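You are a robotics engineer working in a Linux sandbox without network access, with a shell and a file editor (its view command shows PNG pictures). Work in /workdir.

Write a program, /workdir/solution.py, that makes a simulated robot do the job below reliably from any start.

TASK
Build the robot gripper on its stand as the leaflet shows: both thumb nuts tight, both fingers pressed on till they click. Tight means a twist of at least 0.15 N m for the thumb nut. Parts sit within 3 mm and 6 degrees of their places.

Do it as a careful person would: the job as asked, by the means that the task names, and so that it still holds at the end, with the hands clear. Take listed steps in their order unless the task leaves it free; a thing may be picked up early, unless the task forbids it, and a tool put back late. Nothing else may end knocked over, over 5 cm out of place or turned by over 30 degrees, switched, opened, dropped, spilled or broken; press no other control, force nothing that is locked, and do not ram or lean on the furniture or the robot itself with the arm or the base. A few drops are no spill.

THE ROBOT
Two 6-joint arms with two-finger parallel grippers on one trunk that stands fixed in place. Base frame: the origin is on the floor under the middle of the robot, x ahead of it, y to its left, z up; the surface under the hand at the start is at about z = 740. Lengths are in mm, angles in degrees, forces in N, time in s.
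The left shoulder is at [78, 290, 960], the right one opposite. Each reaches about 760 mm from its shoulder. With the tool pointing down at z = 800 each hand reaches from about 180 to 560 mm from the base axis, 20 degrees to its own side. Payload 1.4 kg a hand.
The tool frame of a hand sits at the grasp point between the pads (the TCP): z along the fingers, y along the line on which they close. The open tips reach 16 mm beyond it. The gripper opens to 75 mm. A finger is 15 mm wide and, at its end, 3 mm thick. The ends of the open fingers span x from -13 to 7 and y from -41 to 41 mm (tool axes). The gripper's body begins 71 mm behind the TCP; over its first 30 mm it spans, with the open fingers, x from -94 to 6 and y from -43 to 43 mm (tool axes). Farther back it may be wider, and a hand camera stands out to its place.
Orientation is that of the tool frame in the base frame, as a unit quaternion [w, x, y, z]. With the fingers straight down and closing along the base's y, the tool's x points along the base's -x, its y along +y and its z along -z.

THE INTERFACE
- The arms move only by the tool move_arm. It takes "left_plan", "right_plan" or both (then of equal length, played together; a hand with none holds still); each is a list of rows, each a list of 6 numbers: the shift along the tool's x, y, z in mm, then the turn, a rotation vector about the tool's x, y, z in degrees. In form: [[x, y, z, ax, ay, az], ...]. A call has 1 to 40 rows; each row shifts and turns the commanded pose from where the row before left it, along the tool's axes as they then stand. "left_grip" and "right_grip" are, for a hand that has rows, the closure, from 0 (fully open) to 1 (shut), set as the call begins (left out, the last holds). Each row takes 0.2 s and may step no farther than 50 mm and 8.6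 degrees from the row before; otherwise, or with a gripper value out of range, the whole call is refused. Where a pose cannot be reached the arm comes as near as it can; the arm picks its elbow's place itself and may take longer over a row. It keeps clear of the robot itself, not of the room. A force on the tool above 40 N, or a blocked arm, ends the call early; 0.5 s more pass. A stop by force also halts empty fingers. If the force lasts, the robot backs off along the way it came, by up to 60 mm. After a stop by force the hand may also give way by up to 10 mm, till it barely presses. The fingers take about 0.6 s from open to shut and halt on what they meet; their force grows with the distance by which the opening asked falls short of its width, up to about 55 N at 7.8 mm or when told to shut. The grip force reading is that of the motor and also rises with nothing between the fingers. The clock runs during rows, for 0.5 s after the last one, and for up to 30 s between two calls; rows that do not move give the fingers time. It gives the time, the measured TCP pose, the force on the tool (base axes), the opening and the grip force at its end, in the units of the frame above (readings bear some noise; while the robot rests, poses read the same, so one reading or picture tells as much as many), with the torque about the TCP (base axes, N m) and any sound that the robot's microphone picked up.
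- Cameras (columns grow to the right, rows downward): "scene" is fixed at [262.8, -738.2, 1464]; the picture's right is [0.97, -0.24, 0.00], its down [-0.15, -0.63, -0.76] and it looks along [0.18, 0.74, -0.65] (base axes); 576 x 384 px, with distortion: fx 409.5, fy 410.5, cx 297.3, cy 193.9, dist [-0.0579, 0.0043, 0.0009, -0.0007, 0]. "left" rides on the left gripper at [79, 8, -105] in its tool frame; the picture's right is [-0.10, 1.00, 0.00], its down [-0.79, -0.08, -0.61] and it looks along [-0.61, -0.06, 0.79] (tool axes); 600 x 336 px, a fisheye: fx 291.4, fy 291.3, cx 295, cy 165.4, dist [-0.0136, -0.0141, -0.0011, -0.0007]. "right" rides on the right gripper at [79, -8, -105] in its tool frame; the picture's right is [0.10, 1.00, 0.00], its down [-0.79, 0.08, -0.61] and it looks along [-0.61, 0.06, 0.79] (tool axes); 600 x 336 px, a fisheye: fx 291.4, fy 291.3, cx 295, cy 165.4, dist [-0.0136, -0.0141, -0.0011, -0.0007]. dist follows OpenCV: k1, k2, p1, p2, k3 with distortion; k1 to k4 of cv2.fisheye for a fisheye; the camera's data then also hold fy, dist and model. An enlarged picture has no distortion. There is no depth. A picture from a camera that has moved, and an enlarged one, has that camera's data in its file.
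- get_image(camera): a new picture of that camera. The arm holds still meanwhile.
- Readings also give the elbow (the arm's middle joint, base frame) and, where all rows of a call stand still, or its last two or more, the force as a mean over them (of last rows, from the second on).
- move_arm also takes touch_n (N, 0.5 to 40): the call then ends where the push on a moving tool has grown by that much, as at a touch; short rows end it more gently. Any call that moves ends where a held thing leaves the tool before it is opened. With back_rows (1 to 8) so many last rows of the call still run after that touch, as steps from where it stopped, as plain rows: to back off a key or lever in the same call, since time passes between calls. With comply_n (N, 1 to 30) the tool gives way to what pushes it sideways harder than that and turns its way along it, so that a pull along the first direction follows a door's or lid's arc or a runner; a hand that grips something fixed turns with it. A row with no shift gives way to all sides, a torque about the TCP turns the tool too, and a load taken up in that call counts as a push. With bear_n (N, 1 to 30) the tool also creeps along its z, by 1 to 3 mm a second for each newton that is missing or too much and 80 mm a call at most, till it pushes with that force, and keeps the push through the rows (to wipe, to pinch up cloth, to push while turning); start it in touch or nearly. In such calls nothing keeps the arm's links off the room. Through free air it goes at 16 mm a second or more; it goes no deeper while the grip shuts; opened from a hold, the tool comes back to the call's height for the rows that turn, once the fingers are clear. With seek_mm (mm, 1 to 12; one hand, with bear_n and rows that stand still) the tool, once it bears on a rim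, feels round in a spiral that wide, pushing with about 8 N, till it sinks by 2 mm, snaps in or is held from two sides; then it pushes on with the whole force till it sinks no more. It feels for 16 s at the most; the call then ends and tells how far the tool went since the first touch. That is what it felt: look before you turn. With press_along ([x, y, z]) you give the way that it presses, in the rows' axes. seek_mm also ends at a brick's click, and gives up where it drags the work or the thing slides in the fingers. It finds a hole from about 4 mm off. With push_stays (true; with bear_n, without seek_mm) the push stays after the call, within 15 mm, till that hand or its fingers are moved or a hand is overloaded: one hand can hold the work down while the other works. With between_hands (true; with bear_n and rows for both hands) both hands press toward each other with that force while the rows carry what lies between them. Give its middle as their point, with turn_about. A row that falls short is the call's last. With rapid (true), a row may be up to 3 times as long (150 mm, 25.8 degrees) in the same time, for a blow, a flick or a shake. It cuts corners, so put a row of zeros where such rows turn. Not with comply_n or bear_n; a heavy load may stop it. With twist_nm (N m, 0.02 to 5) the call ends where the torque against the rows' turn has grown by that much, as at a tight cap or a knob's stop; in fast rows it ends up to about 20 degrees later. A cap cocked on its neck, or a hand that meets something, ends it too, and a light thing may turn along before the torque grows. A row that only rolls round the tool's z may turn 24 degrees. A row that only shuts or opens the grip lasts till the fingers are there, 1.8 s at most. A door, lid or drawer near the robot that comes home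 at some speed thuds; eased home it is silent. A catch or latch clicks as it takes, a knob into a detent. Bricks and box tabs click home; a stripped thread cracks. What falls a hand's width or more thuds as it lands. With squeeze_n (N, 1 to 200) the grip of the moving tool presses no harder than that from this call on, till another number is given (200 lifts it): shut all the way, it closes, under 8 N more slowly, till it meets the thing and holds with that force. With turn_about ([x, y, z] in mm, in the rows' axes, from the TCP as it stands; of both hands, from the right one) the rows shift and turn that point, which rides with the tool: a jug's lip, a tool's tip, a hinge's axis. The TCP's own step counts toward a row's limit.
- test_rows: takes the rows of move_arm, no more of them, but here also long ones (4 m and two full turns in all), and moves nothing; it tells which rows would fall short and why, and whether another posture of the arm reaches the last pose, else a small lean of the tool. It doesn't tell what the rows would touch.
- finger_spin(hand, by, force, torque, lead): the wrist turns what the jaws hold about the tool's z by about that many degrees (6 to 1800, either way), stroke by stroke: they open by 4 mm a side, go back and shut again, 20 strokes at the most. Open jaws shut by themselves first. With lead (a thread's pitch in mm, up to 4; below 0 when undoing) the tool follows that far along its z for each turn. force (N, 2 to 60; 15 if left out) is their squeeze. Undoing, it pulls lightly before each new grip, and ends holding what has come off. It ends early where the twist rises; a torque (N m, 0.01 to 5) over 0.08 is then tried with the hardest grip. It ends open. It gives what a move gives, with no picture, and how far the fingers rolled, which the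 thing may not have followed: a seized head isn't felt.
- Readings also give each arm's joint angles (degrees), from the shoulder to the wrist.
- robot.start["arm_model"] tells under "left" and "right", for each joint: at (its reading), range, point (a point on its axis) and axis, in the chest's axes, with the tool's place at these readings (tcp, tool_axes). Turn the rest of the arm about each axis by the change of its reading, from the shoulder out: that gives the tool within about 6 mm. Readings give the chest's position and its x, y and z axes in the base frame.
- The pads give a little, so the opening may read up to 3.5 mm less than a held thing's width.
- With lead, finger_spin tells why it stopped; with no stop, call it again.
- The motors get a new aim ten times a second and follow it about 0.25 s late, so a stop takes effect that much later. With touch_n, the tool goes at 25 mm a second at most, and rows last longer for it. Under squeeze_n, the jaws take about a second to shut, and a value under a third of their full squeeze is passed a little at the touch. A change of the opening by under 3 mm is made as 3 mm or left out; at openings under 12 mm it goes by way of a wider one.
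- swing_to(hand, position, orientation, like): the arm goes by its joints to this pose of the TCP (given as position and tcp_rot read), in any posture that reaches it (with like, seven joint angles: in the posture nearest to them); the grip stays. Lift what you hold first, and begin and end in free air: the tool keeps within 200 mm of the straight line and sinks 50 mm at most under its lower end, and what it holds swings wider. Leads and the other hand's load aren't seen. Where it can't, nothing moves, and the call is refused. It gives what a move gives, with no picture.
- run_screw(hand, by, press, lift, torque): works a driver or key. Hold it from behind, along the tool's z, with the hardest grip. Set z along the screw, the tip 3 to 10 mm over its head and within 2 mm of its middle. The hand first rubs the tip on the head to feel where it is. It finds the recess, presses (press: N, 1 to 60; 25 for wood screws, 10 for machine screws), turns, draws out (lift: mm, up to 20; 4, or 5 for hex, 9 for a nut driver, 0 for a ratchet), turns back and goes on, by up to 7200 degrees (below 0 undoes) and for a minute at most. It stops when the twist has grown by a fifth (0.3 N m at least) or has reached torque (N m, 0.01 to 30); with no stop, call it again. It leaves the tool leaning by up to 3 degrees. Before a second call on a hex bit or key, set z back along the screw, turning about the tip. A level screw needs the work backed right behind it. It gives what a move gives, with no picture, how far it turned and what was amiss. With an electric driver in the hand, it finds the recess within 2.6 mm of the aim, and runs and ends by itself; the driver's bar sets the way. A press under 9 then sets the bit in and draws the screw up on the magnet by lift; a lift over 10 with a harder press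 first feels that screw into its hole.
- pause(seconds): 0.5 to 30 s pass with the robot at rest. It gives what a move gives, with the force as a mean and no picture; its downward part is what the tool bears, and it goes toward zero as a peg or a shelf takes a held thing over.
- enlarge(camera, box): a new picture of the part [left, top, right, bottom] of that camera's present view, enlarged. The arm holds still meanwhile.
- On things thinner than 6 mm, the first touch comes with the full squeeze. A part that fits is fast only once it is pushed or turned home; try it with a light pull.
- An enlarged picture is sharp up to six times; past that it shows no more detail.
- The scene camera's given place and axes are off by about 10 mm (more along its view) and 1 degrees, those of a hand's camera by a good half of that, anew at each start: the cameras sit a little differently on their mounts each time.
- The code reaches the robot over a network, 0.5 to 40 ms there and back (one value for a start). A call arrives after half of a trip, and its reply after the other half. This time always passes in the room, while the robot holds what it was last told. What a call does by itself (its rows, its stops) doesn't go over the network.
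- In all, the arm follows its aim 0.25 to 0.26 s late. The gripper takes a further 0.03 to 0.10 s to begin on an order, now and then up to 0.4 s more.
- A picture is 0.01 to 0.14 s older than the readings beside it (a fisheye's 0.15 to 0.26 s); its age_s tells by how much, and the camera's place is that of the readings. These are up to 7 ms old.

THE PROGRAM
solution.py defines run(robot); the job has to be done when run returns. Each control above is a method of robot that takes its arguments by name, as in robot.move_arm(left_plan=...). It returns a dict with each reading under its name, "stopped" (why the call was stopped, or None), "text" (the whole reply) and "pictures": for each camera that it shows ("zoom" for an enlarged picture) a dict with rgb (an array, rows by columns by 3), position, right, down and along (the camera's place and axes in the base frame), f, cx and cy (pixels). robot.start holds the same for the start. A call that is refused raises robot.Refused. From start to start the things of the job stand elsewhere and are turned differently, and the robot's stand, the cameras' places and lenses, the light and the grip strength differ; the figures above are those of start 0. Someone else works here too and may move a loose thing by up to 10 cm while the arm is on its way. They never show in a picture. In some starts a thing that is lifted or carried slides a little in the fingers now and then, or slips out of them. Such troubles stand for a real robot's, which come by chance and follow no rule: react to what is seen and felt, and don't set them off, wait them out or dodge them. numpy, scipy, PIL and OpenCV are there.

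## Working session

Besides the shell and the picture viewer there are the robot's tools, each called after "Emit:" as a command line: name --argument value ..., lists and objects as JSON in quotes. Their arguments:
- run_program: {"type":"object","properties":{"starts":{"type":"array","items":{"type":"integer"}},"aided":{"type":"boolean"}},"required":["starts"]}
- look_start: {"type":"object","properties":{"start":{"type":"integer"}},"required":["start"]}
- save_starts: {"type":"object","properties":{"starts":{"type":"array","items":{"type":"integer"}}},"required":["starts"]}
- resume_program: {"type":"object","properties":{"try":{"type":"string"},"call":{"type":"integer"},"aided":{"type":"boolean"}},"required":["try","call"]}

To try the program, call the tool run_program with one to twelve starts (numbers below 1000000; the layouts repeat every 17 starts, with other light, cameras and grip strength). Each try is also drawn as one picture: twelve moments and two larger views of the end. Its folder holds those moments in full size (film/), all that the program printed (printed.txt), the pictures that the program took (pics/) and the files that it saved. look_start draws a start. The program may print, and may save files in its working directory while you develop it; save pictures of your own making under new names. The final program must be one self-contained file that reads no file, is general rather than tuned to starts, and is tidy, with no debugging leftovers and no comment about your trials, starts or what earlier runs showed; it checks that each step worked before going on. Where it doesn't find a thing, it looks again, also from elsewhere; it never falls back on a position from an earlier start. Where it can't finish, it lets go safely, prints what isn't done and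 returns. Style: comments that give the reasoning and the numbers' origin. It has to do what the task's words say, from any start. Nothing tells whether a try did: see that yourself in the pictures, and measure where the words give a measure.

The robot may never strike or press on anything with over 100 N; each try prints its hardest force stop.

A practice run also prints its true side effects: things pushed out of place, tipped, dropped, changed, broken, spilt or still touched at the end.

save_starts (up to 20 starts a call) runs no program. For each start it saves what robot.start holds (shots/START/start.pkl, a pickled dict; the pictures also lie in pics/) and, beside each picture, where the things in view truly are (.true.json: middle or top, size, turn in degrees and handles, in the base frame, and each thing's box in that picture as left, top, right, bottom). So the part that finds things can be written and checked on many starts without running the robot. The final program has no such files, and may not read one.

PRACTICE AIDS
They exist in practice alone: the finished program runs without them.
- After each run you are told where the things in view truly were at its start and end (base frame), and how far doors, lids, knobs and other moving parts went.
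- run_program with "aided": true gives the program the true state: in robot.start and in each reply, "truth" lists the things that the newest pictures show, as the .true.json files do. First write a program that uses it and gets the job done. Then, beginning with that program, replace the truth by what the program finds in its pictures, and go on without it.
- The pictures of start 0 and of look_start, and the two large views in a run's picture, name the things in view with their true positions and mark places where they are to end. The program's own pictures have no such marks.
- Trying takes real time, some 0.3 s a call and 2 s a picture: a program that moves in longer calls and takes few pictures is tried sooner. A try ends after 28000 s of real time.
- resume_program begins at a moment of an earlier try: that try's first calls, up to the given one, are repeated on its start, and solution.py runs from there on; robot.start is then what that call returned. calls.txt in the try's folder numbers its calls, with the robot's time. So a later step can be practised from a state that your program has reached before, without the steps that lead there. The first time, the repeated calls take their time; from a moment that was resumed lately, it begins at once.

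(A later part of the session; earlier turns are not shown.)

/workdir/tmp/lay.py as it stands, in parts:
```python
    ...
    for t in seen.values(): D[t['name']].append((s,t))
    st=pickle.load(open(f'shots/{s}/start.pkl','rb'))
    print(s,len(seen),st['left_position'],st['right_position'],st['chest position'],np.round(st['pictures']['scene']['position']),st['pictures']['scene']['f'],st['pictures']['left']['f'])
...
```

View /workdir/tmp/m.png

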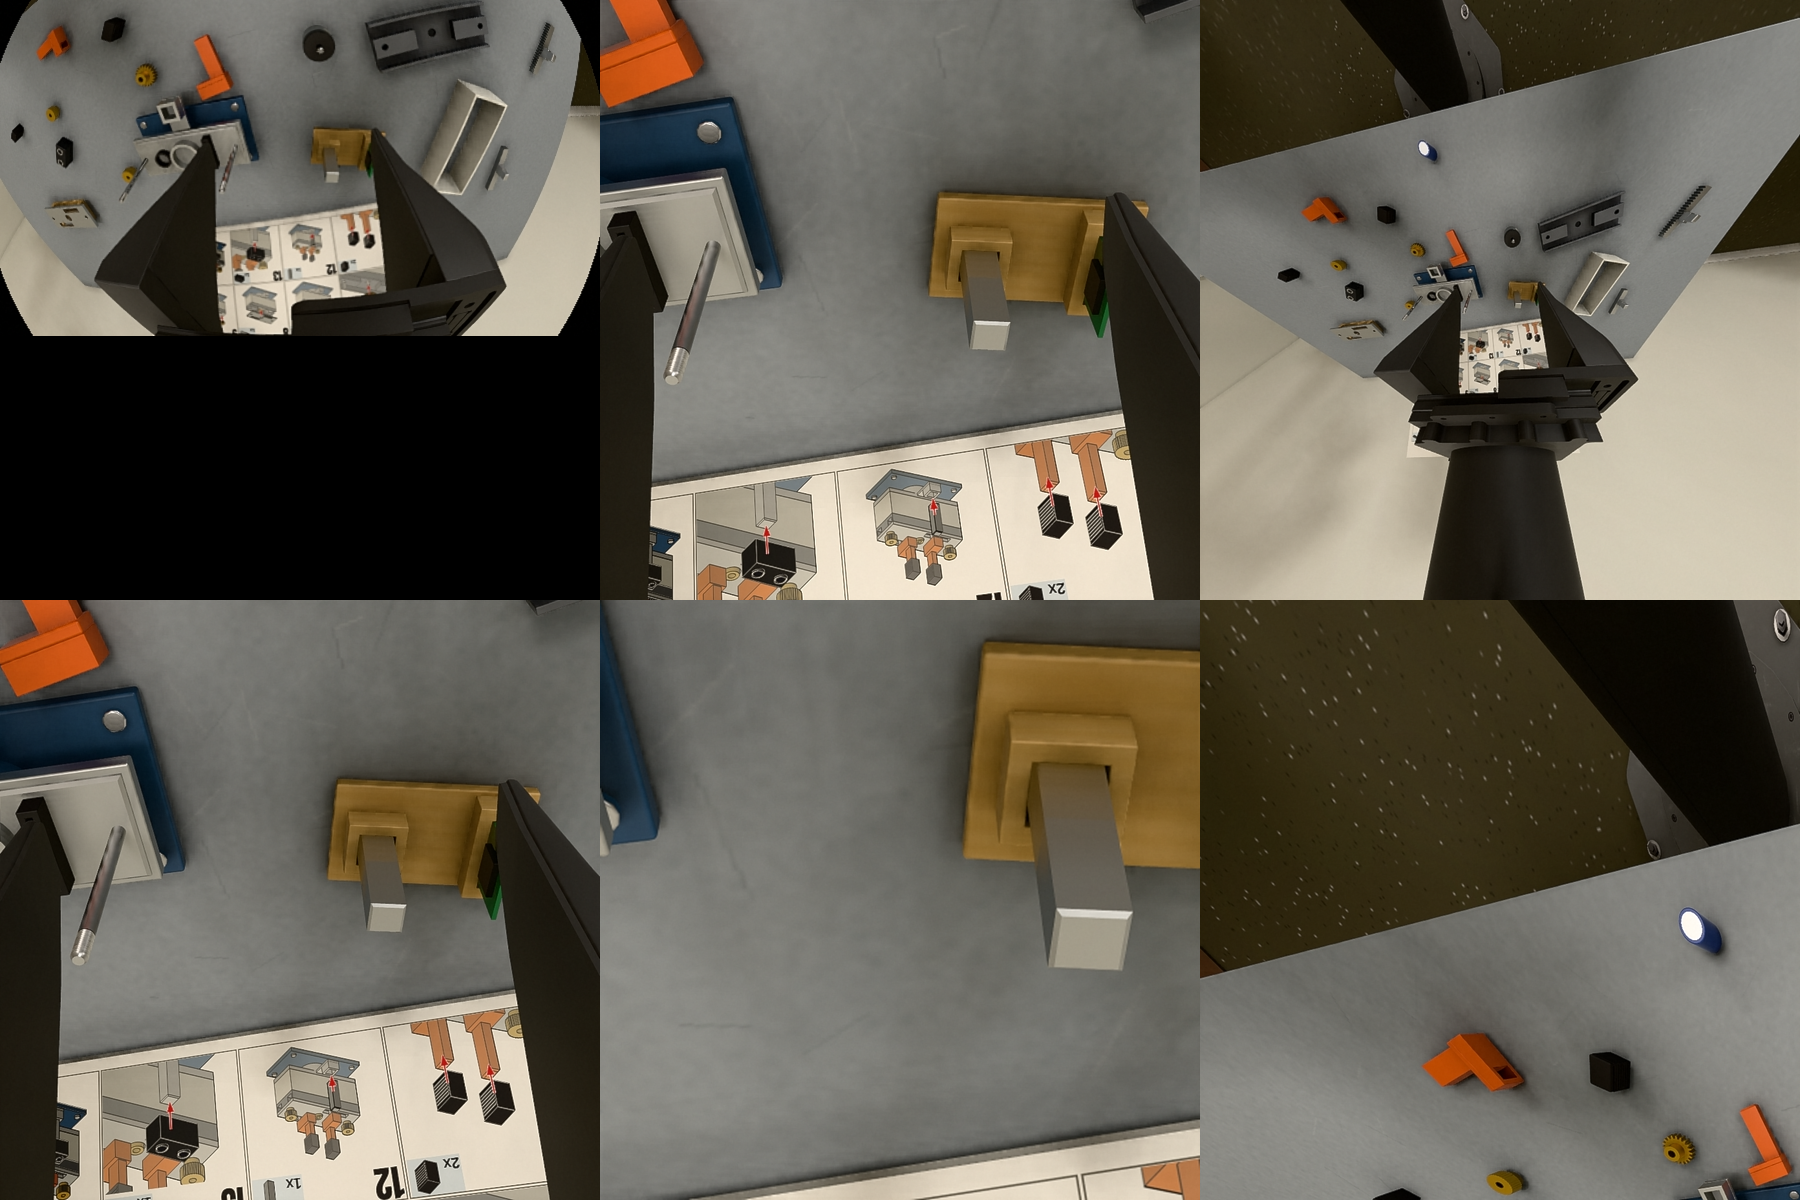

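```bash
mkdir -p /workdir/dev; cd /workdir; cat > dev/lib0.py <<'EOF'
import numpy as np, pickle, time
from scipy.spatial.transform import Rotation as Rot
def rv(v): return Rot.from_rotvec(np.asarray(v,float)).as_matrix()
def lg(R): return Rot.from_matrix(R).as_rotvec()
def T_(R=None,p=(0,0,0)):
    T=np.eye(4)
    if R is not None: T[:3,:3]=R
    T[:3,3]=p; return T
def inv(T): return T_(T[:3,:3].T,-T[:3,:3].T@T[:3,3])
def rz(d): return rv([0,0,np.radians(d)])
def ry(d): return rv([0,np.radians(d),0])
def rx(d): return rv([np.radians(d),0,0])
DOWN=np.diag([-1.,1,-1])
J=[0,1,3,4,5,6]
class Arm:
    def __init__(s,robot,side):
        s.robot,s.side=robot,side
        m=robot.start['arm_model'][side]
        c=np.array([0,0,960.])
        s.q0=np.array(m['at'])[J]; s.rng=np.array(m['range'])[J]
        s.pt=np.array(m['point'])[J]+c; ax=np.array(m['axis'])[J]; s.ax=ax/np.linalg.norm(ax,axis=1)[:,None]
        s.T0=T_(Rot.from_matrix(np.array(m['tool_axes']).T).as_matrix(),np.array(m['tcp'])+c)
        s.take(robot.start); s.cmd=s.T.copy(); s.log=[]
    def take(s,r):
        s.r=r
        w,x,y,z=r[s.side+'_tcp_rot']
        s.T=T_(Rot.from_quat([x,y,z,w]).as_matrix(),r[s.side+'_position'])
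        s.q=np.array(r[s.side+'_joint angles'])[J]; s.F=np.array(r[s.side+'_contact_force']); s.M=np.array(r[s.side+'_moment']); s.w=r[s.side+'_width']
    def fk(s,q,jac=False):
        T=np.eye(4); A=[];P=[]
        for i in range(6):
            A.append(T[:3,:3]@s.ax[i]); P.append(T[:3,:3]@s.pt[i]+T[:3,3])
            R=rv(s.ax[i]*np.radians(q[i]-s.q0[i])); T=T@T_(R,s.pt[i]-R@s.pt[i])
        T=T@s.T0
        if not jac: return T
        A=np.array(A);P=np.array(P)
        return T,np.vstack([np.cross(A,T[:3,3]-P).T*np.pi/180,A.T])
    def ik(s,T,q=None):
        q=(s.q if q is None else q).copy()
        for it in range(60):
            Tq,Jq=s.fk(q,True)
            e=np.r_[T[:3,3]-Tq[:3,3],np.degrees(lg(T[:3,:3]@Tq[:3,:3].T))]
            if np.abs(e).max()<1e-3: break
            d=np.linalg.solve(Jq.T@Jq+1e-3*np.eye(6),Jq.T@e)
            q+=d*min(1,20/np.abs(d).max())
        return q,np.abs(e).max()<0.1 and (q>s.rng[:,0]).all() and (q<s.rng[:,1]).all()
    def rows(s,Ts):
        out=[];c=s.cmd
        for T in Ts:
            D=inv(c)@T; out.append([float(x) for x in np.r_[D[:3,3],np.degrees(lg(D[:3,:3]))]]); c=T
        return out
    def line(s,A,B,mm=45,deg=8):
        d=B[:3,3]-A[:3,3]; w=lg(B[:3,:3]@A[:3,:3].T)
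        n=max(1,int(np.ceil(max(np.linalg.norm(d)/mm,np.degrees(np.linalg.norm(w))/deg))))
        return [T_(rv(w*k/n)@A[:3,:3],A[:3,3]+d*k/n) for k in range(1,n+1)]
    def play(s,Ts,grip=None,**kw):
        for i in range(0,len(Ts),40):
            a={s.side+'_plan':s.rows(Ts[i:i+40])}
            if grip is not None: a[s.side+'_grip']=float(grip)
            r=s.robot.move_arm(**a,**kw); s.cmd=Ts[i:i+40][-1].copy(); s.take(r)
            s.log.append((s.cmd.copy(),s.T.copy(),s.q.copy(),s.F.copy(),s.M.copy(),r['t'],r['stopped']))
            if r['stopped']: print('STOP',r['stopped']); break
        return r
    def go(s,T,mm=45,deg=8,**kw): return s.play(s.line(s.cmd,T,mm,deg),**kw)
    def goq(s,T,**kw):
        qa,_=s.ik(s.cmd); qb,ok=s.ik(T,s.seed(T))
        assert ok,(qb,)
        n=1
        while True:
            Ts=[s.fk(qa+(qb-qa)*k/n) for k in range(1,n+1)]
            R=np.array(s.rows(Ts))
            if np.linalg.norm(R[:,:3],axis=1).max()<48 and np.linalg.norm(R[:,3:],axis=1).max()<8.4: break
            n+=1
        return s.play(Ts,**kw)
    def seed(s,T):
        p=T[:3,3]-s.pt[0]; a=np.degrees(np.arctan2(p[1],p[0])); sg=s.ax[0][2]
        yaw=np.degrees(np.arctan2(-T[0,1],T[1,1]))
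        return np.array([a*sg,40,60,70,90,((a-yaw+180)%360-180)*sg])
def topix(p,X):
    d=np.atleast_2d(X)-p['position']; x,y,z=d@p['right'],d@p['down'],d@p['along']
    a,b=x/z,y/z
    if p.get('model')=='fisheye':
        r=np.hypot(x,y); th=np.arctan2(r,z); k=p['dist']; td=th*(1+k[0]*th**2+k[1]*th**4+k[2]*th**6+k[3]*th**8)
        a,b=x*td/np.maximum(r,1e-9),y*td/np.maximum(r,1e-9)
    elif p.get('model')=='radial':
        k=p['dist']; r2=a*a+b*b; g=1+k[0]*r2+k[1]*r2*r2+k[4]*r2**3
        a,b=a*g+2*k[2]*a*b+k[3]*(r2+2*a*a),b*g+k[2]*(r2+2*b*b)+2*k[3]*a*b
    return np.c_[p['f']*a+p['cx'],p.get('fy',p['f'])*b+p['cy']]
EOF
cat > solution.py <<'EOF'
import sys; sys.path.insert(0,'/workdir/dev')
from lib0 import *
def run(robot):
    t0=time.time()
    a=Arm(robot,'left'); rng=np.random.default_rng(0)
    data=[]
    for P,yaw in [((480,30,930),0),((350,300,850),30),((580,350,850),-30)]:
        a.go(T_(a.cmd[:3,:3],(a.cmd[0,3],a.cmd[1,3],950)))
        a.goq(T_(rz(yaw)@DOWN,P))
        qc,_=a.ik(a.cmd)
        for k in range(28):
            st=0.25*(1 if (k<7 or k>=21) else -1)
            qc=qc+st*np.array([1,1,1,1,1,1]); a.play([a.fk(qc)])
    pickle.dump((robot.start['arm_model'],a.log),open('log.pkl','wb'))
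    print(time.time()-t0)
EOF
```

```text
(no output)
```

Emit:
run_program --starts '[0,1,4,5]'

```text
start 0: the program crashed; ended at 1 s after 1 calls; force stops 0; side effects: none; picture: runs/005_start0/film.png
truly, at the start (base frame, mm): gear motor middle [417.0, 171.0, 769.0], turned 158.0 degrees; driver board middle [565.0, 219.0, 764.0], turned -102.0 degrees; capacitor middle [284.0, 62.0, 755.0], turned 88.0 degrees; gripper shell middle [556.0, 348.0, 763.0], turned -17.0 degrees; guide deck middle [418.0, 301.0, 748.0], turned -78.0 degrees; brass pinion middle [418.0, -31.0, 750.0], turned -167.0 degrees; slotted cover middle [624.0, -335.0, 761.0], turned -89.0 degrees; toothed rack middle [631.0, 443.0, 757.0], turned -6.0 degrees; finger pad middle [425.0, -357.0, 753.0], turned 33.0 degrees; toothed rack middle [429.0, 489.0, 757.0], turned 157.0 degrees; finger pad middle [348.0, -51.0, 753.0], turned -125.0 degrees; camera mast middle [554.0, 169.0, 776.0], turned -102.0 degrees; wrist camera middle [491.0, -240.0, 752.0], turned -38.0 degrees; thumb nut middle [552.0, -122.0, 749.0], turned -80.0 degrees; gripper finger middle [426.0, 48.0, 748.0], turned -168.0 degrees; thumb nut middle [421.0, -221.0, 749.0], turned -147.0 degrees
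truly, at the end (base frame, mm): gear motor middle [417.0, 171.0, 769.0], turned 158.0 degrees; driver board middle [565.0, 219.0, 764.0], turned -102.0 degrees; capacitor middle [284.0, 62.0, 755.0], turned 88.0 degrees; gripper shell middle [556.0, 348.0, 763.0], turned -17.0 degrees; guide deck middle [418.0, 301.0, 748.0], turned -78.0 degrees; brass pinion middle [418.0, -31.0, 750.0], turned -167.0 degrees; slotted cover middle [624.0, -335.0, 761.0], turned -89.0 degrees; toothed rack middle [631.0, 443.0, 757.0], turned -6.0 degrees; finger pad middle [425.0, -357.0, 753.0], turned 33.0 degrees; toothed rack middle [429.0, 489.0, 757.0], turned 157.0 degrees; finger pad middle [348.0, -51.0, 753.0], turned -125.0 degrees; camera mast middle [554.0, 169.0, 776.0], turned -102.0 degrees; wrist camera middle [491.0, -240.0, 752.0], turned -38.0 degrees; thumb nut middle [552.0, -122.0, 749.0], turned -80.0 degrees; gripper finger middle [426.0, 48.0, 748.0], turned -168.0 degrees; thumb nut middle [421.0, -221.0, 749.0], turned -147.0 degrees
Traceback (most recent call last):
  File "solution.py", line 9, in run
    a.goq(T_(rz(yaw)@DOWN,P))
    ~~~~~^^^^^^^^^^^^^^^^^^^^
  File "/workdir/dev/lib0.py", line 67, in goq
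    assert ok,(qb,)
           ^^
AssertionError: (array([30.17144024, 64.5076291 , 20.        , 94.05298276, 89.94509931,
       30.31406042]),)

start 1: the program crashed; ended at 1 s after 1 calls; force stops 0; side effects: none; picture: runs/005_start1/film.png
truly, at the start (base frame, mm): gear motor middle [286.0, -205.0, 769.0], turned 149.0 degrees; driver board middle [474.0, 117.0, 764.0], turned -113.0 degrees; capacitor middle [356.0, -200.0, 755.0], turned 72.0 degrees; gripper shell middle [661.0, 236.0, 763.0], turned 7.0 degrees; guide deck middle [268.0, 281.0, 748.0], turned 2.0 degrees; brass pinion middle [225.0, -96.0, 750.0], turned 13.0 degrees; slotted cover middle [545.0, -455.0, 761.0], turned -69.0 degrees; toothed rack middle [358.0, 434.0, 757.0], turned 41.0 degrees; finger pad middle [298.0, -129.0, 753.0], turned -1.0 degrees; toothed rack middle [248.0, 124.0, 757.0], turned 175.0 degrees; finger pad middle [344.0, -266.0, 753.0], turned -142.0 degrees; camera mast middle [454.0, 70.0, 776.0], turned -113.0 degrees; wrist camera middle [340.0, -511.0, 752.0], turned -135.0 degrees; thumb nut middle [535.0, -106.0, 749.0], turned -179.0 degrees; gripper finger middle [267.0, -302.0, 748.0], turned 178.0 degrees; thumb nut middle [479.0, -85.0, 749.0], turned 47.0 degrees
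truly, at the end (base frame, mm): gear motor middle [286.0, -205.0, 769.0], turned 149.0 degrees; driver board middle [474.0, 117.0, 764.0], turned -113.0 degrees; capacitor middle [356.0, -200.0, 755.0], turned 72.0 degrees; gripper shell middle [661.0, 236.0, 763.0], turned 7.0 degrees; guide deck middle [268.0, 281.0, 748.0], turned 2.0 degrees; brass pinion middle [225.0, -96.0, 750.0], turned 13.0 degrees; slotted cover middle [545.0, -455.0, 761.0], turned -69.0 degrees; toothed rack middle [358.0, 434.0, 757.0], turned 41.0 degrees; finger pad middle [298.0, -129.0, 753.0], turned -1.0 degrees; toothed rack middle [248.0, 124.0, 757.0], turned 175.0 degrees; finger pad middle [344.0, -266.0, 753.0], turned -142.0 degrees; camera mast middle [454.0, 70.0, 776.0], turned -113.0 degrees; wrist camera middle [340.0, -511.0, 752.0], turned -135.0 degrees; thumb nut middle [535.0, -106.0, 749.0], turned -179.0 degrees; gripper finger middle [267.0, -302.0, 748.0], turned 178.0 degrees; thumb nut middle [479.0, -85.0, 749.0], turned 47.0 degrees
Traceback (most recent call last):
  File "solution.py", line 9, in run
    a.goq(T_(rz(yaw)@DOWN,P))
    ~~~~~^^^^^^^^^^^^^^^^^^^^
  File "/workdir/dev/lib0.py", line 67, in goq
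    assert ok,(qb,)
           ^^
AssertionError: (array([30.16232211, 64.50348743, 20.        , 94.06348835, 89.94199652,
       30.30423406]),)

start 4: the program crashed; ended at 1 s after 1 calls; force stops 0; side effects: none; picture: runs/005_start4/film.png
truly, at the start (base frame, mm): gear motor middle [404.0, -16.0, 769.0], turned -89.0 degrees; driver board middle [515.0, 148.0, 764.0], turned -126.0 degrees; capacitor middle [470.0, 40.0, 755.0], turned -145.0 degrees; gripper shell middle [631.0, 332.0, 763.0], turned -126.0 degrees; guide deck middle [451.0, 403.0, 748.0], turned -22.0 degrees; brass pinion middle [308.0, 243.0, 750.0], turned -151.0 degrees; slotted cover middle [497.0, -430.0, 761.0], turned -111.0 degrees; toothed rack middle [331.0, 60.0, 757.0], turned 41.0 degrees; finger pad middle [343.0, -55.0, 753.0], turned -70.0 degrees; toothed rack middle [306.0, 332.0, 757.0], turned 91.0 degrees; finger pad middle [327.0, -464.0, 753.0], turned -41.0 degrees; camera mast middle [485.0, 107.0, 776.0], turned -126.0 degrees; wrist camera middle [563.0, -143.0, 752.0], turned 8.0 degrees; thumb nut middle [415.0, -258.0, 749.0], turned 47.0 degrees; gripper finger middle [514.0, -293.0, 748.0], turned 4.0 degrees; thumb nut middle [303.0, -393.0, 749.0], turned 34.0 degrees
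truly, at the end (base frame, mm): gear motor middle [404.0, -16.0, 769.0], turned -89.0 degrees; driver board middle [515.0, 148.0, 764.0], turned -126.0 degrees; capacitor middle [470.0, 40.0, 755.0], turned -145.0 degrees; gripper shell middle [631.0, 332.0, 763.0], turned -126.0 degrees; guide deck middle [451.0, 403.0, 748.0], turned -22.0 degrees; brass pinion middle [308.0, 243.0, 750.0], turned -151.0 degrees; slotted cover middle [497.0, -430.0, 761.0], turned -111.0 degrees; toothed rack middle [331.0, 60.0, 757.0], turned 41.0 degrees; finger pad middle [343.0, -55.0, 753.0], turned -70.0 degrees; toothed rack middle [306.0, 332.0, 757.0], turned 91.0 degrees; finger pad middle [327.0, -464.0, 753.0], turned -41.0 degrees; camera mast middle [485.0, 107.0, 776.0], turned -126.0 degrees; wrist camera middle [563.0, -143.0, 752.0], turned 8.0 degrees; thumb nut middle [415.0, -258.0, 749.0], turned 47.0 degrees; gripper finger middle [514.0, -293.0, 748.0], turned 4.0 degrees; thumb nut middle [303.0, -393.0, 749.0], turned 34.0 degrees
Traceback (most recent call last):
  File "solution.py", line 9, in run
    a.goq(T_(rz(yaw)@DOWN,P))
    ~~~~~^^^^^^^^^^^^^^^^^^^^
  File "/workdir/dev/lib0.py", line 67, in goq
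    assert ok,(qb,)
           ^^
AssertionError: (array([30.16384625, 64.49827697, 20.        , 94.05863311, 89.93721011,
       30.30751433]),)

start 5: the program crashed; ended at 1 s after 1 calls; force stops 0; side effects: none; picture: runs/005_start5/film.png
truly, at the start (base frame, mm): gear motor middle [244.0, 161.0, 769.0], turned 76.0 degrees; driver board middle [555.0, 206.0, 764.0], turned -61.0 degrees; capacitor middle [448.0, 449.0, 755.0], turned 139.0 degrees; gripper shell middle [458.0, 331.0, 763.0], turned -160.0 degrees; guide deck middle [329.0, 498.0, 748.0], turned 99.0 degrees; brass pinion middle [244.0, 324.0, 750.0], turned -100.0 degrees; slotted cover middle [433.0, -214.0, 761.0], turned -107.0 degrees; toothed rack middle [255.0, 259.0, 757.0], turned 136.0 degrees; finger pad middle [349.0, -208.0, 753.0], turned 48.0 degrees; toothed rack middle [313.0, 37.0, 757.0], turned 75.0 degrees; finger pad middle [702.0, -257.0, 753.0], turned 99.0 degrees; camera mast middle [580.0, 162.0, 776.0], turned -61.0 degrees; wrist camera middle [531.0, -176.0, 752.0], turned 69.0 degrees; thumb nut middle [417.0, 244.0, 749.0], turned -29.0 degrees; gripper finger middle [372.0, -29.0, 748.0], turned -85.0 degrees; thumb nut middle [493.0, -68.0, 749.0], turned 116.0 degrees
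truly, at the end (base frame, mm): gear motor middle [244.0, 161.0, 769.0], turned 76.0 degrees; driver board middle [555.0, 206.0, 764.0], turned -61.0 degrees; capacitor middle [448.0, 449.0, 755.0], turned 139.0 degrees; gripper shell middle [458.0, 331.0, 763.0], turned -160.0 degrees; guide deck middle [329.0, 498.0, 748.0], turned 99.0 degrees; brass pinion middle [244.0, 324.0, 750.0], turned -100.0 degrees; slotted cover middle [433.0, -214.0, 761.0], turned -107.0 degrees; toothed rack middle [255.0, 259.0, 757.0], turned 136.0 degrees; finger pad middle [349.0, -208.0, 753.0], turned 48.0 degrees; toothed rack middle [313.0, 37.0, 757.0], turned 75.0 degrees; finger pad middle [702.0, -257.0, 753.0], turned 99.0 degrees; camera mast middle [580.0, 162.0, 776.0], turned -61.0 degrees; wrist camera middle [531.0, -176.0, 752.0], turned 69.0 degrees; thumb nut middle [417.0, 244.0, 749.0], turned -29.0 degrees; gripper finger middle [372.0, -29.0, 748.0], turned -85.0 degrees; thumb nut middle [493.0, -68.0, 749.0], turned 116.0 degrees
Traceback (most recent call last):
  File "solution.py", line 9, in run
    a.goq(T_(rz(yaw)@DOWN,P))
    ~~~~~^^^^^^^^^^^^^^^^^^^^
  File "/workdir/dev/lib0.py", line 67, in goq
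    assert ok,(qb,)
           ^^
AssertionError: (array([30.16682144, 64.5010311 , 20.        , 94.05362136, 89.94349399,
       30.30807632]),)
```

```bash
cd /workdir; for d in runs/00[5-8]*; do stat -c '%y %n' $d/solution.py $d/printed.txt; done
```

```text
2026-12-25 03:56:33.780625309 +0000 runs/005_start0/solution.py
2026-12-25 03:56:35.345678279 +0000 runs/005_start0/printed.txt
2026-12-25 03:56:33.606940330 +0000 runs/005_start1/solution.py
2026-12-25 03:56:35.389678280 +0000 runs/005_start1/printed.txt
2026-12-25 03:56:34.911031122 +0000 runs/005_start4/solution.py
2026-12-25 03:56:36.697678328 +0000 runs/005_start4/printed.txt
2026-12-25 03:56:40.333611869 +0000 runs/005_start5/solution.py
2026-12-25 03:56:41.741678512 +0000 runs/005_start5/printed.txt
```

```bash
cd /workdir; cat > tmp/reach.py <<'EOF'
import sys; sys.path.insert(0,'dev')
from lib0 import *
class R: start=pickle.load(open('shots/0/start.pkl','rb'))
a=Arm(R,'left')
np.set_printoptions(precision=1,suppress=True,linewidth=150)
q=np.array([0,0,90,0,90,0.]); 
for q in ([0,0,90,0,90,0],[0,0,90,88,90,0]):
    q=np.array(q,float); T=np.eye(4)
    for i in range(6):
        print(i,T[:3,:3]@a.pt[i]+T[:3,3],T[:3,:3]@a.ax[i]); Rr=rv(a.ax[i]*np.radians(q[i]-a.q0[i])); T=T@T_(Rr,a.pt[i]-Rr@a.pt[i])
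    print(a.fk(q))
for tilt in (0,10,20,45,-20,-45):
  print('tilt',tilt)
  for z in (745,780,820,860,900,940,980,1020):
    out=[]
    for roll in (0,90):
      ok=[r for r in range(100,760,5) if a.ik(T_(ry(-tilt)@rz(roll)@DOWN,(60+r,300,z)),np.array([0,40,60,70,90,-roll*-1.]))[1]]
      out.append((min(ok),max(ok)) if ok else None)
    print(' ',z,out,end='')
  print()
EOF
python3 tmp/reach.py
```

```text
0 [ 60.  300.  919.1] [ 0.  0. -1.]
1 [ 80. 300. 960.] [-0.  1.  0.]
2 [  80.  300. 1224.] [-0.  1.  0.]
3 [ 325.  300. 1284.] [-0.  1. -0.]
4 [ 399.   300.  1323.5] [0. 0. 1.]
5 [ 434.4  300.  1283.9] [-1. -0.  0.]
[[  -0.     0.     1.   565.3]
 [   0.     1.    -0.   300. ]
 [  -1.     0.    -0.  1239.9]
 [   0.     0.     0.     1. ]]
0 [ 60.  300.  919.1] [ 0.  0. -1.]
1 [ 80. 300. 960.] [-0.  1.  0.]
2 [  80.  300. 1224.] [-0.  1.  0.]
3 [ 325.  300. 1284.] [-0.  1. -0.]
4 [ 367.1  300.  1211.4] [1. 0. 0.]
5 [ 328.8  300.  1174.8] [-0.  0.  1.]
[[  -1.     0.     0.   289.4]
 [   0.     1.    -0.   300. ]
 [  -0.    -0.    -1.  1042.3]
 [   0.     0.     0.     1. ]]
tilt 0
  745 [(100, 490), (100, 530)]  780 [(100, 485), (100, 530)]  820 [(100, 480), (100, 520)]  860 [(100, 470), (100, 510)]  900 [(100, 450), (100, 495)]  940 [(100, 425), (100, 465)]  980 [(100, 380), (100, 425)]  1020 [(135, 310), (175, 350)]
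tilt 10
  745 [(100, 530), (135, 575)]  780 [(100, 530), (115, 570)]  820 [(100, 520), (100, 565)]  860 [(100, 510), (100, 555)]  900 [(100, 500), (100, 545)]  940 [(100, 480), (100, 525)]  980 [(100, 450), (100, 500)]  1020 [(100, 410), (125, 460)]
tilt 20
  745 [(145, 575), (180, 615)]  780 [(120, 570), (165, 615)]  820 [(100, 565), (100, 605)]  860 [(100, 555), (100, 600)]  900 [(100, 540), (100, 585)]  940 [(100, 525), (100, 570)]  980 [(100, 505), (100, 550)]  1020 [(100, 475), (110, 525)]
tilt 45
  745 [(245, 675), (255, 700)]  780 [(245, 675), (270, 700)]  820 [(220, 670), (265, 700)]  860 [(130, 665), (100, 700)]  900 [(115, 655), (100, 690)]  940 [(100, 640), (115, 680)]  980 [(100, 625), (125, 665)]  1020 [(100, 600), (130, 650)]
tilt -20
  745 [(100, 405), (100, 445)]  780 [(100, 400), (100, 435)]  820 [(100, 385), (100, 415)]  860 [(100, 365), (100, 390)]  900 [(100, 330), (100, 355)]  940 [(100, 280), (100, 290)]  980 [None, None]  1020 [None, None]
tilt -45
  745 [(100, 285), (100, 305)]  780 [(100, 275), (100, 290)]  820 [(100, 255), (100, 260)]  860 [(100, 225), (100, 220)]  900 [(100, 180), (100, 150)]  940 [None, None]  980 [None, None]  1020 [None, None]
```

```bash
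cd /workdir; cat > tmp/top.py <<'EOF'
import sys; sys.path.insert(0,'dev')
from lib0 import *
import cv2
out=[]
for s in range(17):
    st=pickle.load(open(f'shots/{s}/start.pkl','rb'))
    p=st['pictures']['scene']
    xs=np.arange(900,100,-3.);ys=np.arange(660,-660,-3.)
    X,Y=np.meshgrid(xs,ys,indexing='ij')
    uv=topix(p,np.c_[X.ravel(),Y.ravel(),np.full(X.size,745.)]).reshape(*X.shape,2).astype(np.float32)
    im=cv2.remap(p['rgb'][...,::-1].copy(),uv[...,0],uv[...,1],cv2.INTER_LINEAR)
    im=cv2.convertScaleAbs(im,alpha=1.3)
    for x in (300,400,500,600,700):
        for y in range(-600,601,100): cv2.circle(im,(int((660-y)/3),int((900-x)/3)),2 if (x,y)==(500,0) else 1,(0,0,255),-1)
    cv2.putText(im,str(s),(5,20),0,0.7,(0,255,255),2)
    out.append(im)
out+= [out[0]*0]*3
cv2.imwrite('tmp/m.png',np.vstack([np.hstack(out[i:i+4]) for i in range(0,20,4)]))
EOF
python3 tmp/top.py
```

```text
(no output)
```

View /workdir/tmp/m.png

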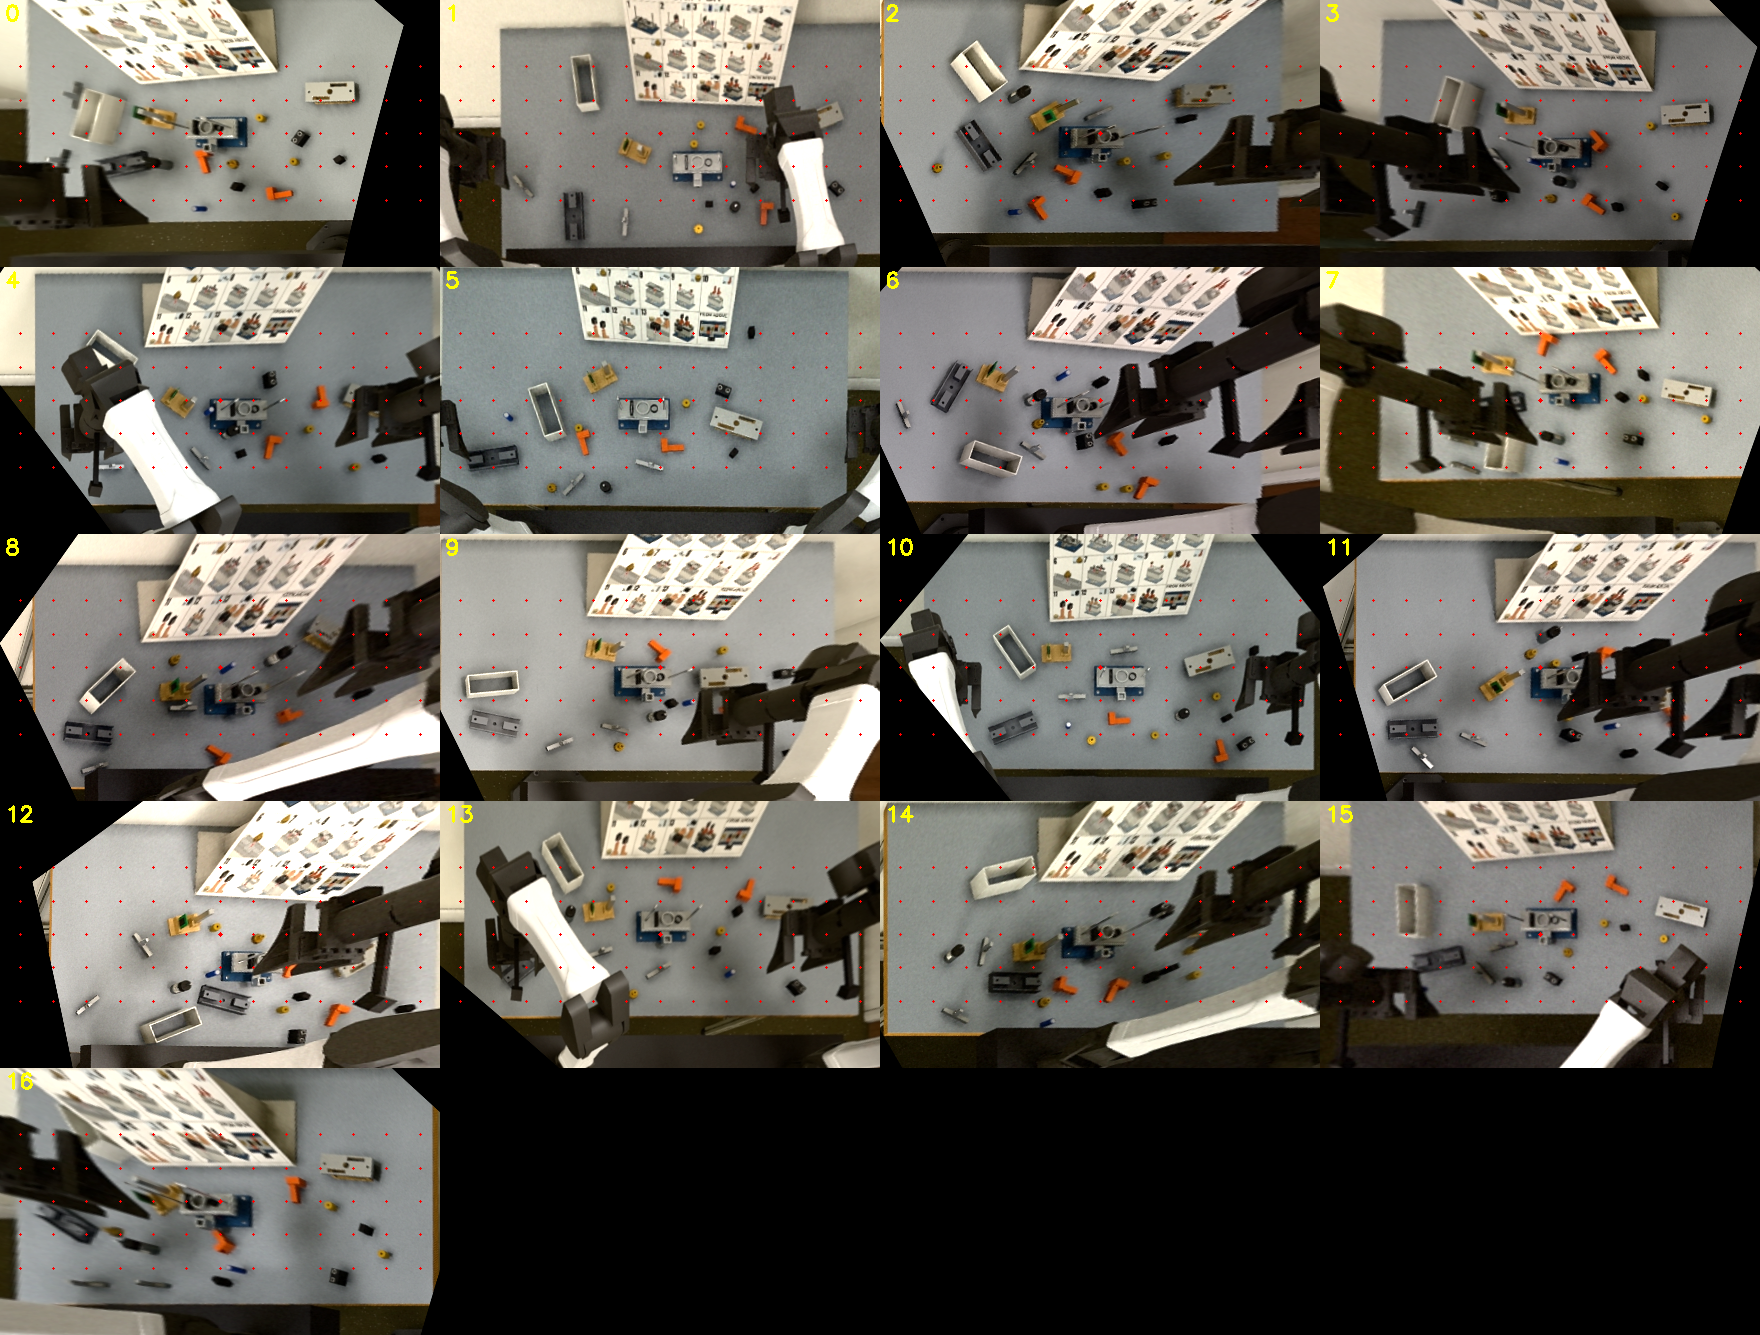

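```bash
cd /workdir; cat > solution.py <<'EOF'
import sys,json; sys.path.insert(0,'/workdir/dev')
from lib0 import *
def run(robot):
    things=json.load(open('/workdir/shots/10/pics/000_scene.true.json'))['things']
    things+=[dict(name='stand',centre=[470,-65,790],size=[150,100,120]),dict(name='f2',centre=[345,-55,750],size=[60,60,20]),dict(name='holder',centre=[550,140,770],size=[90,60,60])]
    shots=[]
    def snap(a,names):
        a.play([a.cmd]*2)
        p=robot.get_image(camera=a.side)['pictures'][a.side]
        for t in things:
            if t['name'] not in names: continue
            c=np.array(t['centre']); d=np.linalg.norm(c-p['position']); u,v=topix(p,c)[0]
            h=(np.linalg.norm(t['size'])/2+10)/d*291+14
            if not(40<u<560 and 10<v<200) or d>420: continue
            z=robot.enlarge(camera=a.side,box=[max(0,u-h),max(0,v-h),min(600,u+h),min(336,v+h)])['pictures']['zoom']
            shots.append((t,z,a.T.copy()))
    L=Arm(robot,'left');R=Arm(robot,'right')
    def look(a,c,az,tilt,names,dist=190):
        Rm=rz(az)@ry(-tilt)@DOWN
        T=T_(Rm,np.array(c)-Rm@np.array([5,0,dist-100]))
        q,ok=a.ik(T,a.seed(T))
        if not ok or T[2,3]<830: print('no',c,az,tilt,q,T[:3,3]); return
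        a.goq(T_(a.cmd[:3,:3],(*a.cmd[:2,3],max(a.cmd[2,3],880))) if a.ik(T_(a.cmd[:3,:3],(*a.cmd[:2,3],max(a.cmd[2,3],880))))[1] else a.cmd)
        a.goq(T); snap(a,names)
    al=[t['name'] for t in things]
    look(R,(470,-65,790),30,25,['stand'],230)
    look(R,(470,-65,790),-10,10,['stand'],230)
    look(R,(470,-65,790),90,25,['stand'],230)
    look(R,(350,-350,750),0,0,['gear motor','finger pad','wrist camera','thumb nut','gripper finger'],210)
    look(R,(350,-350,750),60,25,['gear motor','finger pad','wrist camera','thumb nut','gripper finger'],210)
    look(R,(519,-314,760),0,15,['slotted cover','finger pad','thumb nut'],220)
    look(R,(519,-314,760),-60,30,['slotted cover','finger pad'],220)
    R.goq(T_(DOWN,(300,-350,950)))
    look(L,(330,80,750),-30,0,['toothed rack','capacitor','brass pinion','f2'],210)
    look(L,(330,80,750),-90,25,['toothed rack','capacitor','brass pinion','f2'],210)
    look(L,(550,140,770),-20,25,['holder'],220)
    look(L,(550,140,770),-80,30,['holder'],220)
    look(L,(542,272,770),0,15,['gripper shell'],230)
    look(L,(321,278,750),0,0,['guide deck'],210)
    look(L,(321,278,750),70,25,['guide deck'],210)
    pickle.dump(shots,open('shots.pkl','wb'))
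    a=L; a.log=[]
    for P,yaw,tl in [((480,30,900),-30,20),((350,300,850),30,0)]:
        a.goq(T_(rz(yaw)@ry(-tl)@DOWN,P))
        qc,_=a.ik(a.cmd)
        for k in range(32):
            st=0.25*(1 if (k<8 or k>=20) else -1)
            qc=qc+st*np.array([1,1,1,1,1,1]); a.play([a.fk(qc)])
    pickle.dump((robot.start['arm_model'],a.log),open('log.pkl','wb'))
EOF
```

```text
(no output)
```

Emit:
run_program --starts '[10]'

```text
start 10: the program ran to its end; ended at 114 s after 155 calls; force stops 0; side effects: none; picture: runs/006_start10/film.png
truly, at the start (base frame, mm): gear motor middle [358.0, -232.0, 769.0], turned -120.0 degrees; driver board middle [549.0, 171.0, 764.0], turned -87.0 degrees; capacitor middle [326.0, 110.0, 755.0], turned -106.0 degrees; gripper shell middle [542.0, 272.0, 763.0], turned 34.0 degrees; guide deck middle [321.0, 278.0, 748.0], turned 111.0 degrees; brass pinion middle [282.0, 39.0, 750.0], turned -92.0 degrees; slotted cover middle [519.0, -314.0, 761.0], turned -73.0 degrees; toothed rack middle [416.0, 99.0, 757.0], turned -89.0 degrees; finger pad middle [350.0, -371.0, 753.0], turned 30.0 degrees; toothed rack middle [557.0, -59.0, 757.0], turned 98.0 degrees; finger pad middle [554.0, -453.0, 753.0], turned -90.0 degrees; camera mast middle [551.0, 120.0, 776.0], turned -87.0 degrees; wrist camera middle [272.0, -429.0, 752.0], turned 126.0 degrees; thumb nut middle [414.0, -339.0, 749.0], turned -4.0 degrees; gripper finger middle [251.0, -350.0, 748.0], turned 13.0 degrees; thumb nut middle [297.0, -153.0, 749.0], turned -134.0 degrees
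truly, at the end (base frame, mm): gear motor middle [358.0, -232.0, 769.0], turned -120.0 degrees; driver board middle [549.0, 171.0, 764.0], turned -87.0 degrees; capacitor middle [326.0, 110.0, 755.0], turned -106.0 degrees; gripper shell middle [542.0, 272.0, 763.0], turned 34.0 degrees; guide deck middle [321.0, 278.0, 748.0], turned 111.0 degrees; brass pinion middle [282.0, 39.0, 750.0], turned -92.0 degrees; slotted cover middle [519.0, -314.0, 761.0], turned -73.0 degrees; toothed rack middle [416.0, 99.0, 757.0], turned -89.0 degrees; finger pad middle [350.0, -371.0, 753.0], turned 30.0 degrees; toothed rack middle [557.0, -59.0, 757.0], turned 98.0 degrees; finger pad middle [554.0, -453.0, 753.0], turned -90.0 degrees; camera mast middle [551.0, 120.0, 776.0], turned -87.0 degrees; wrist camera middle [272.0, -429.0, 752.0], turned 126.0 degrees; thumb nut middle [414.0, -339.0, 749.0], turned -4.0 degrees; gripper finger middle [251.0, -350.0, 748.0], turned 13.0 degrees; thumb nut middle [297.0, -153.0, 749.0], turned -134.0 degrees
```

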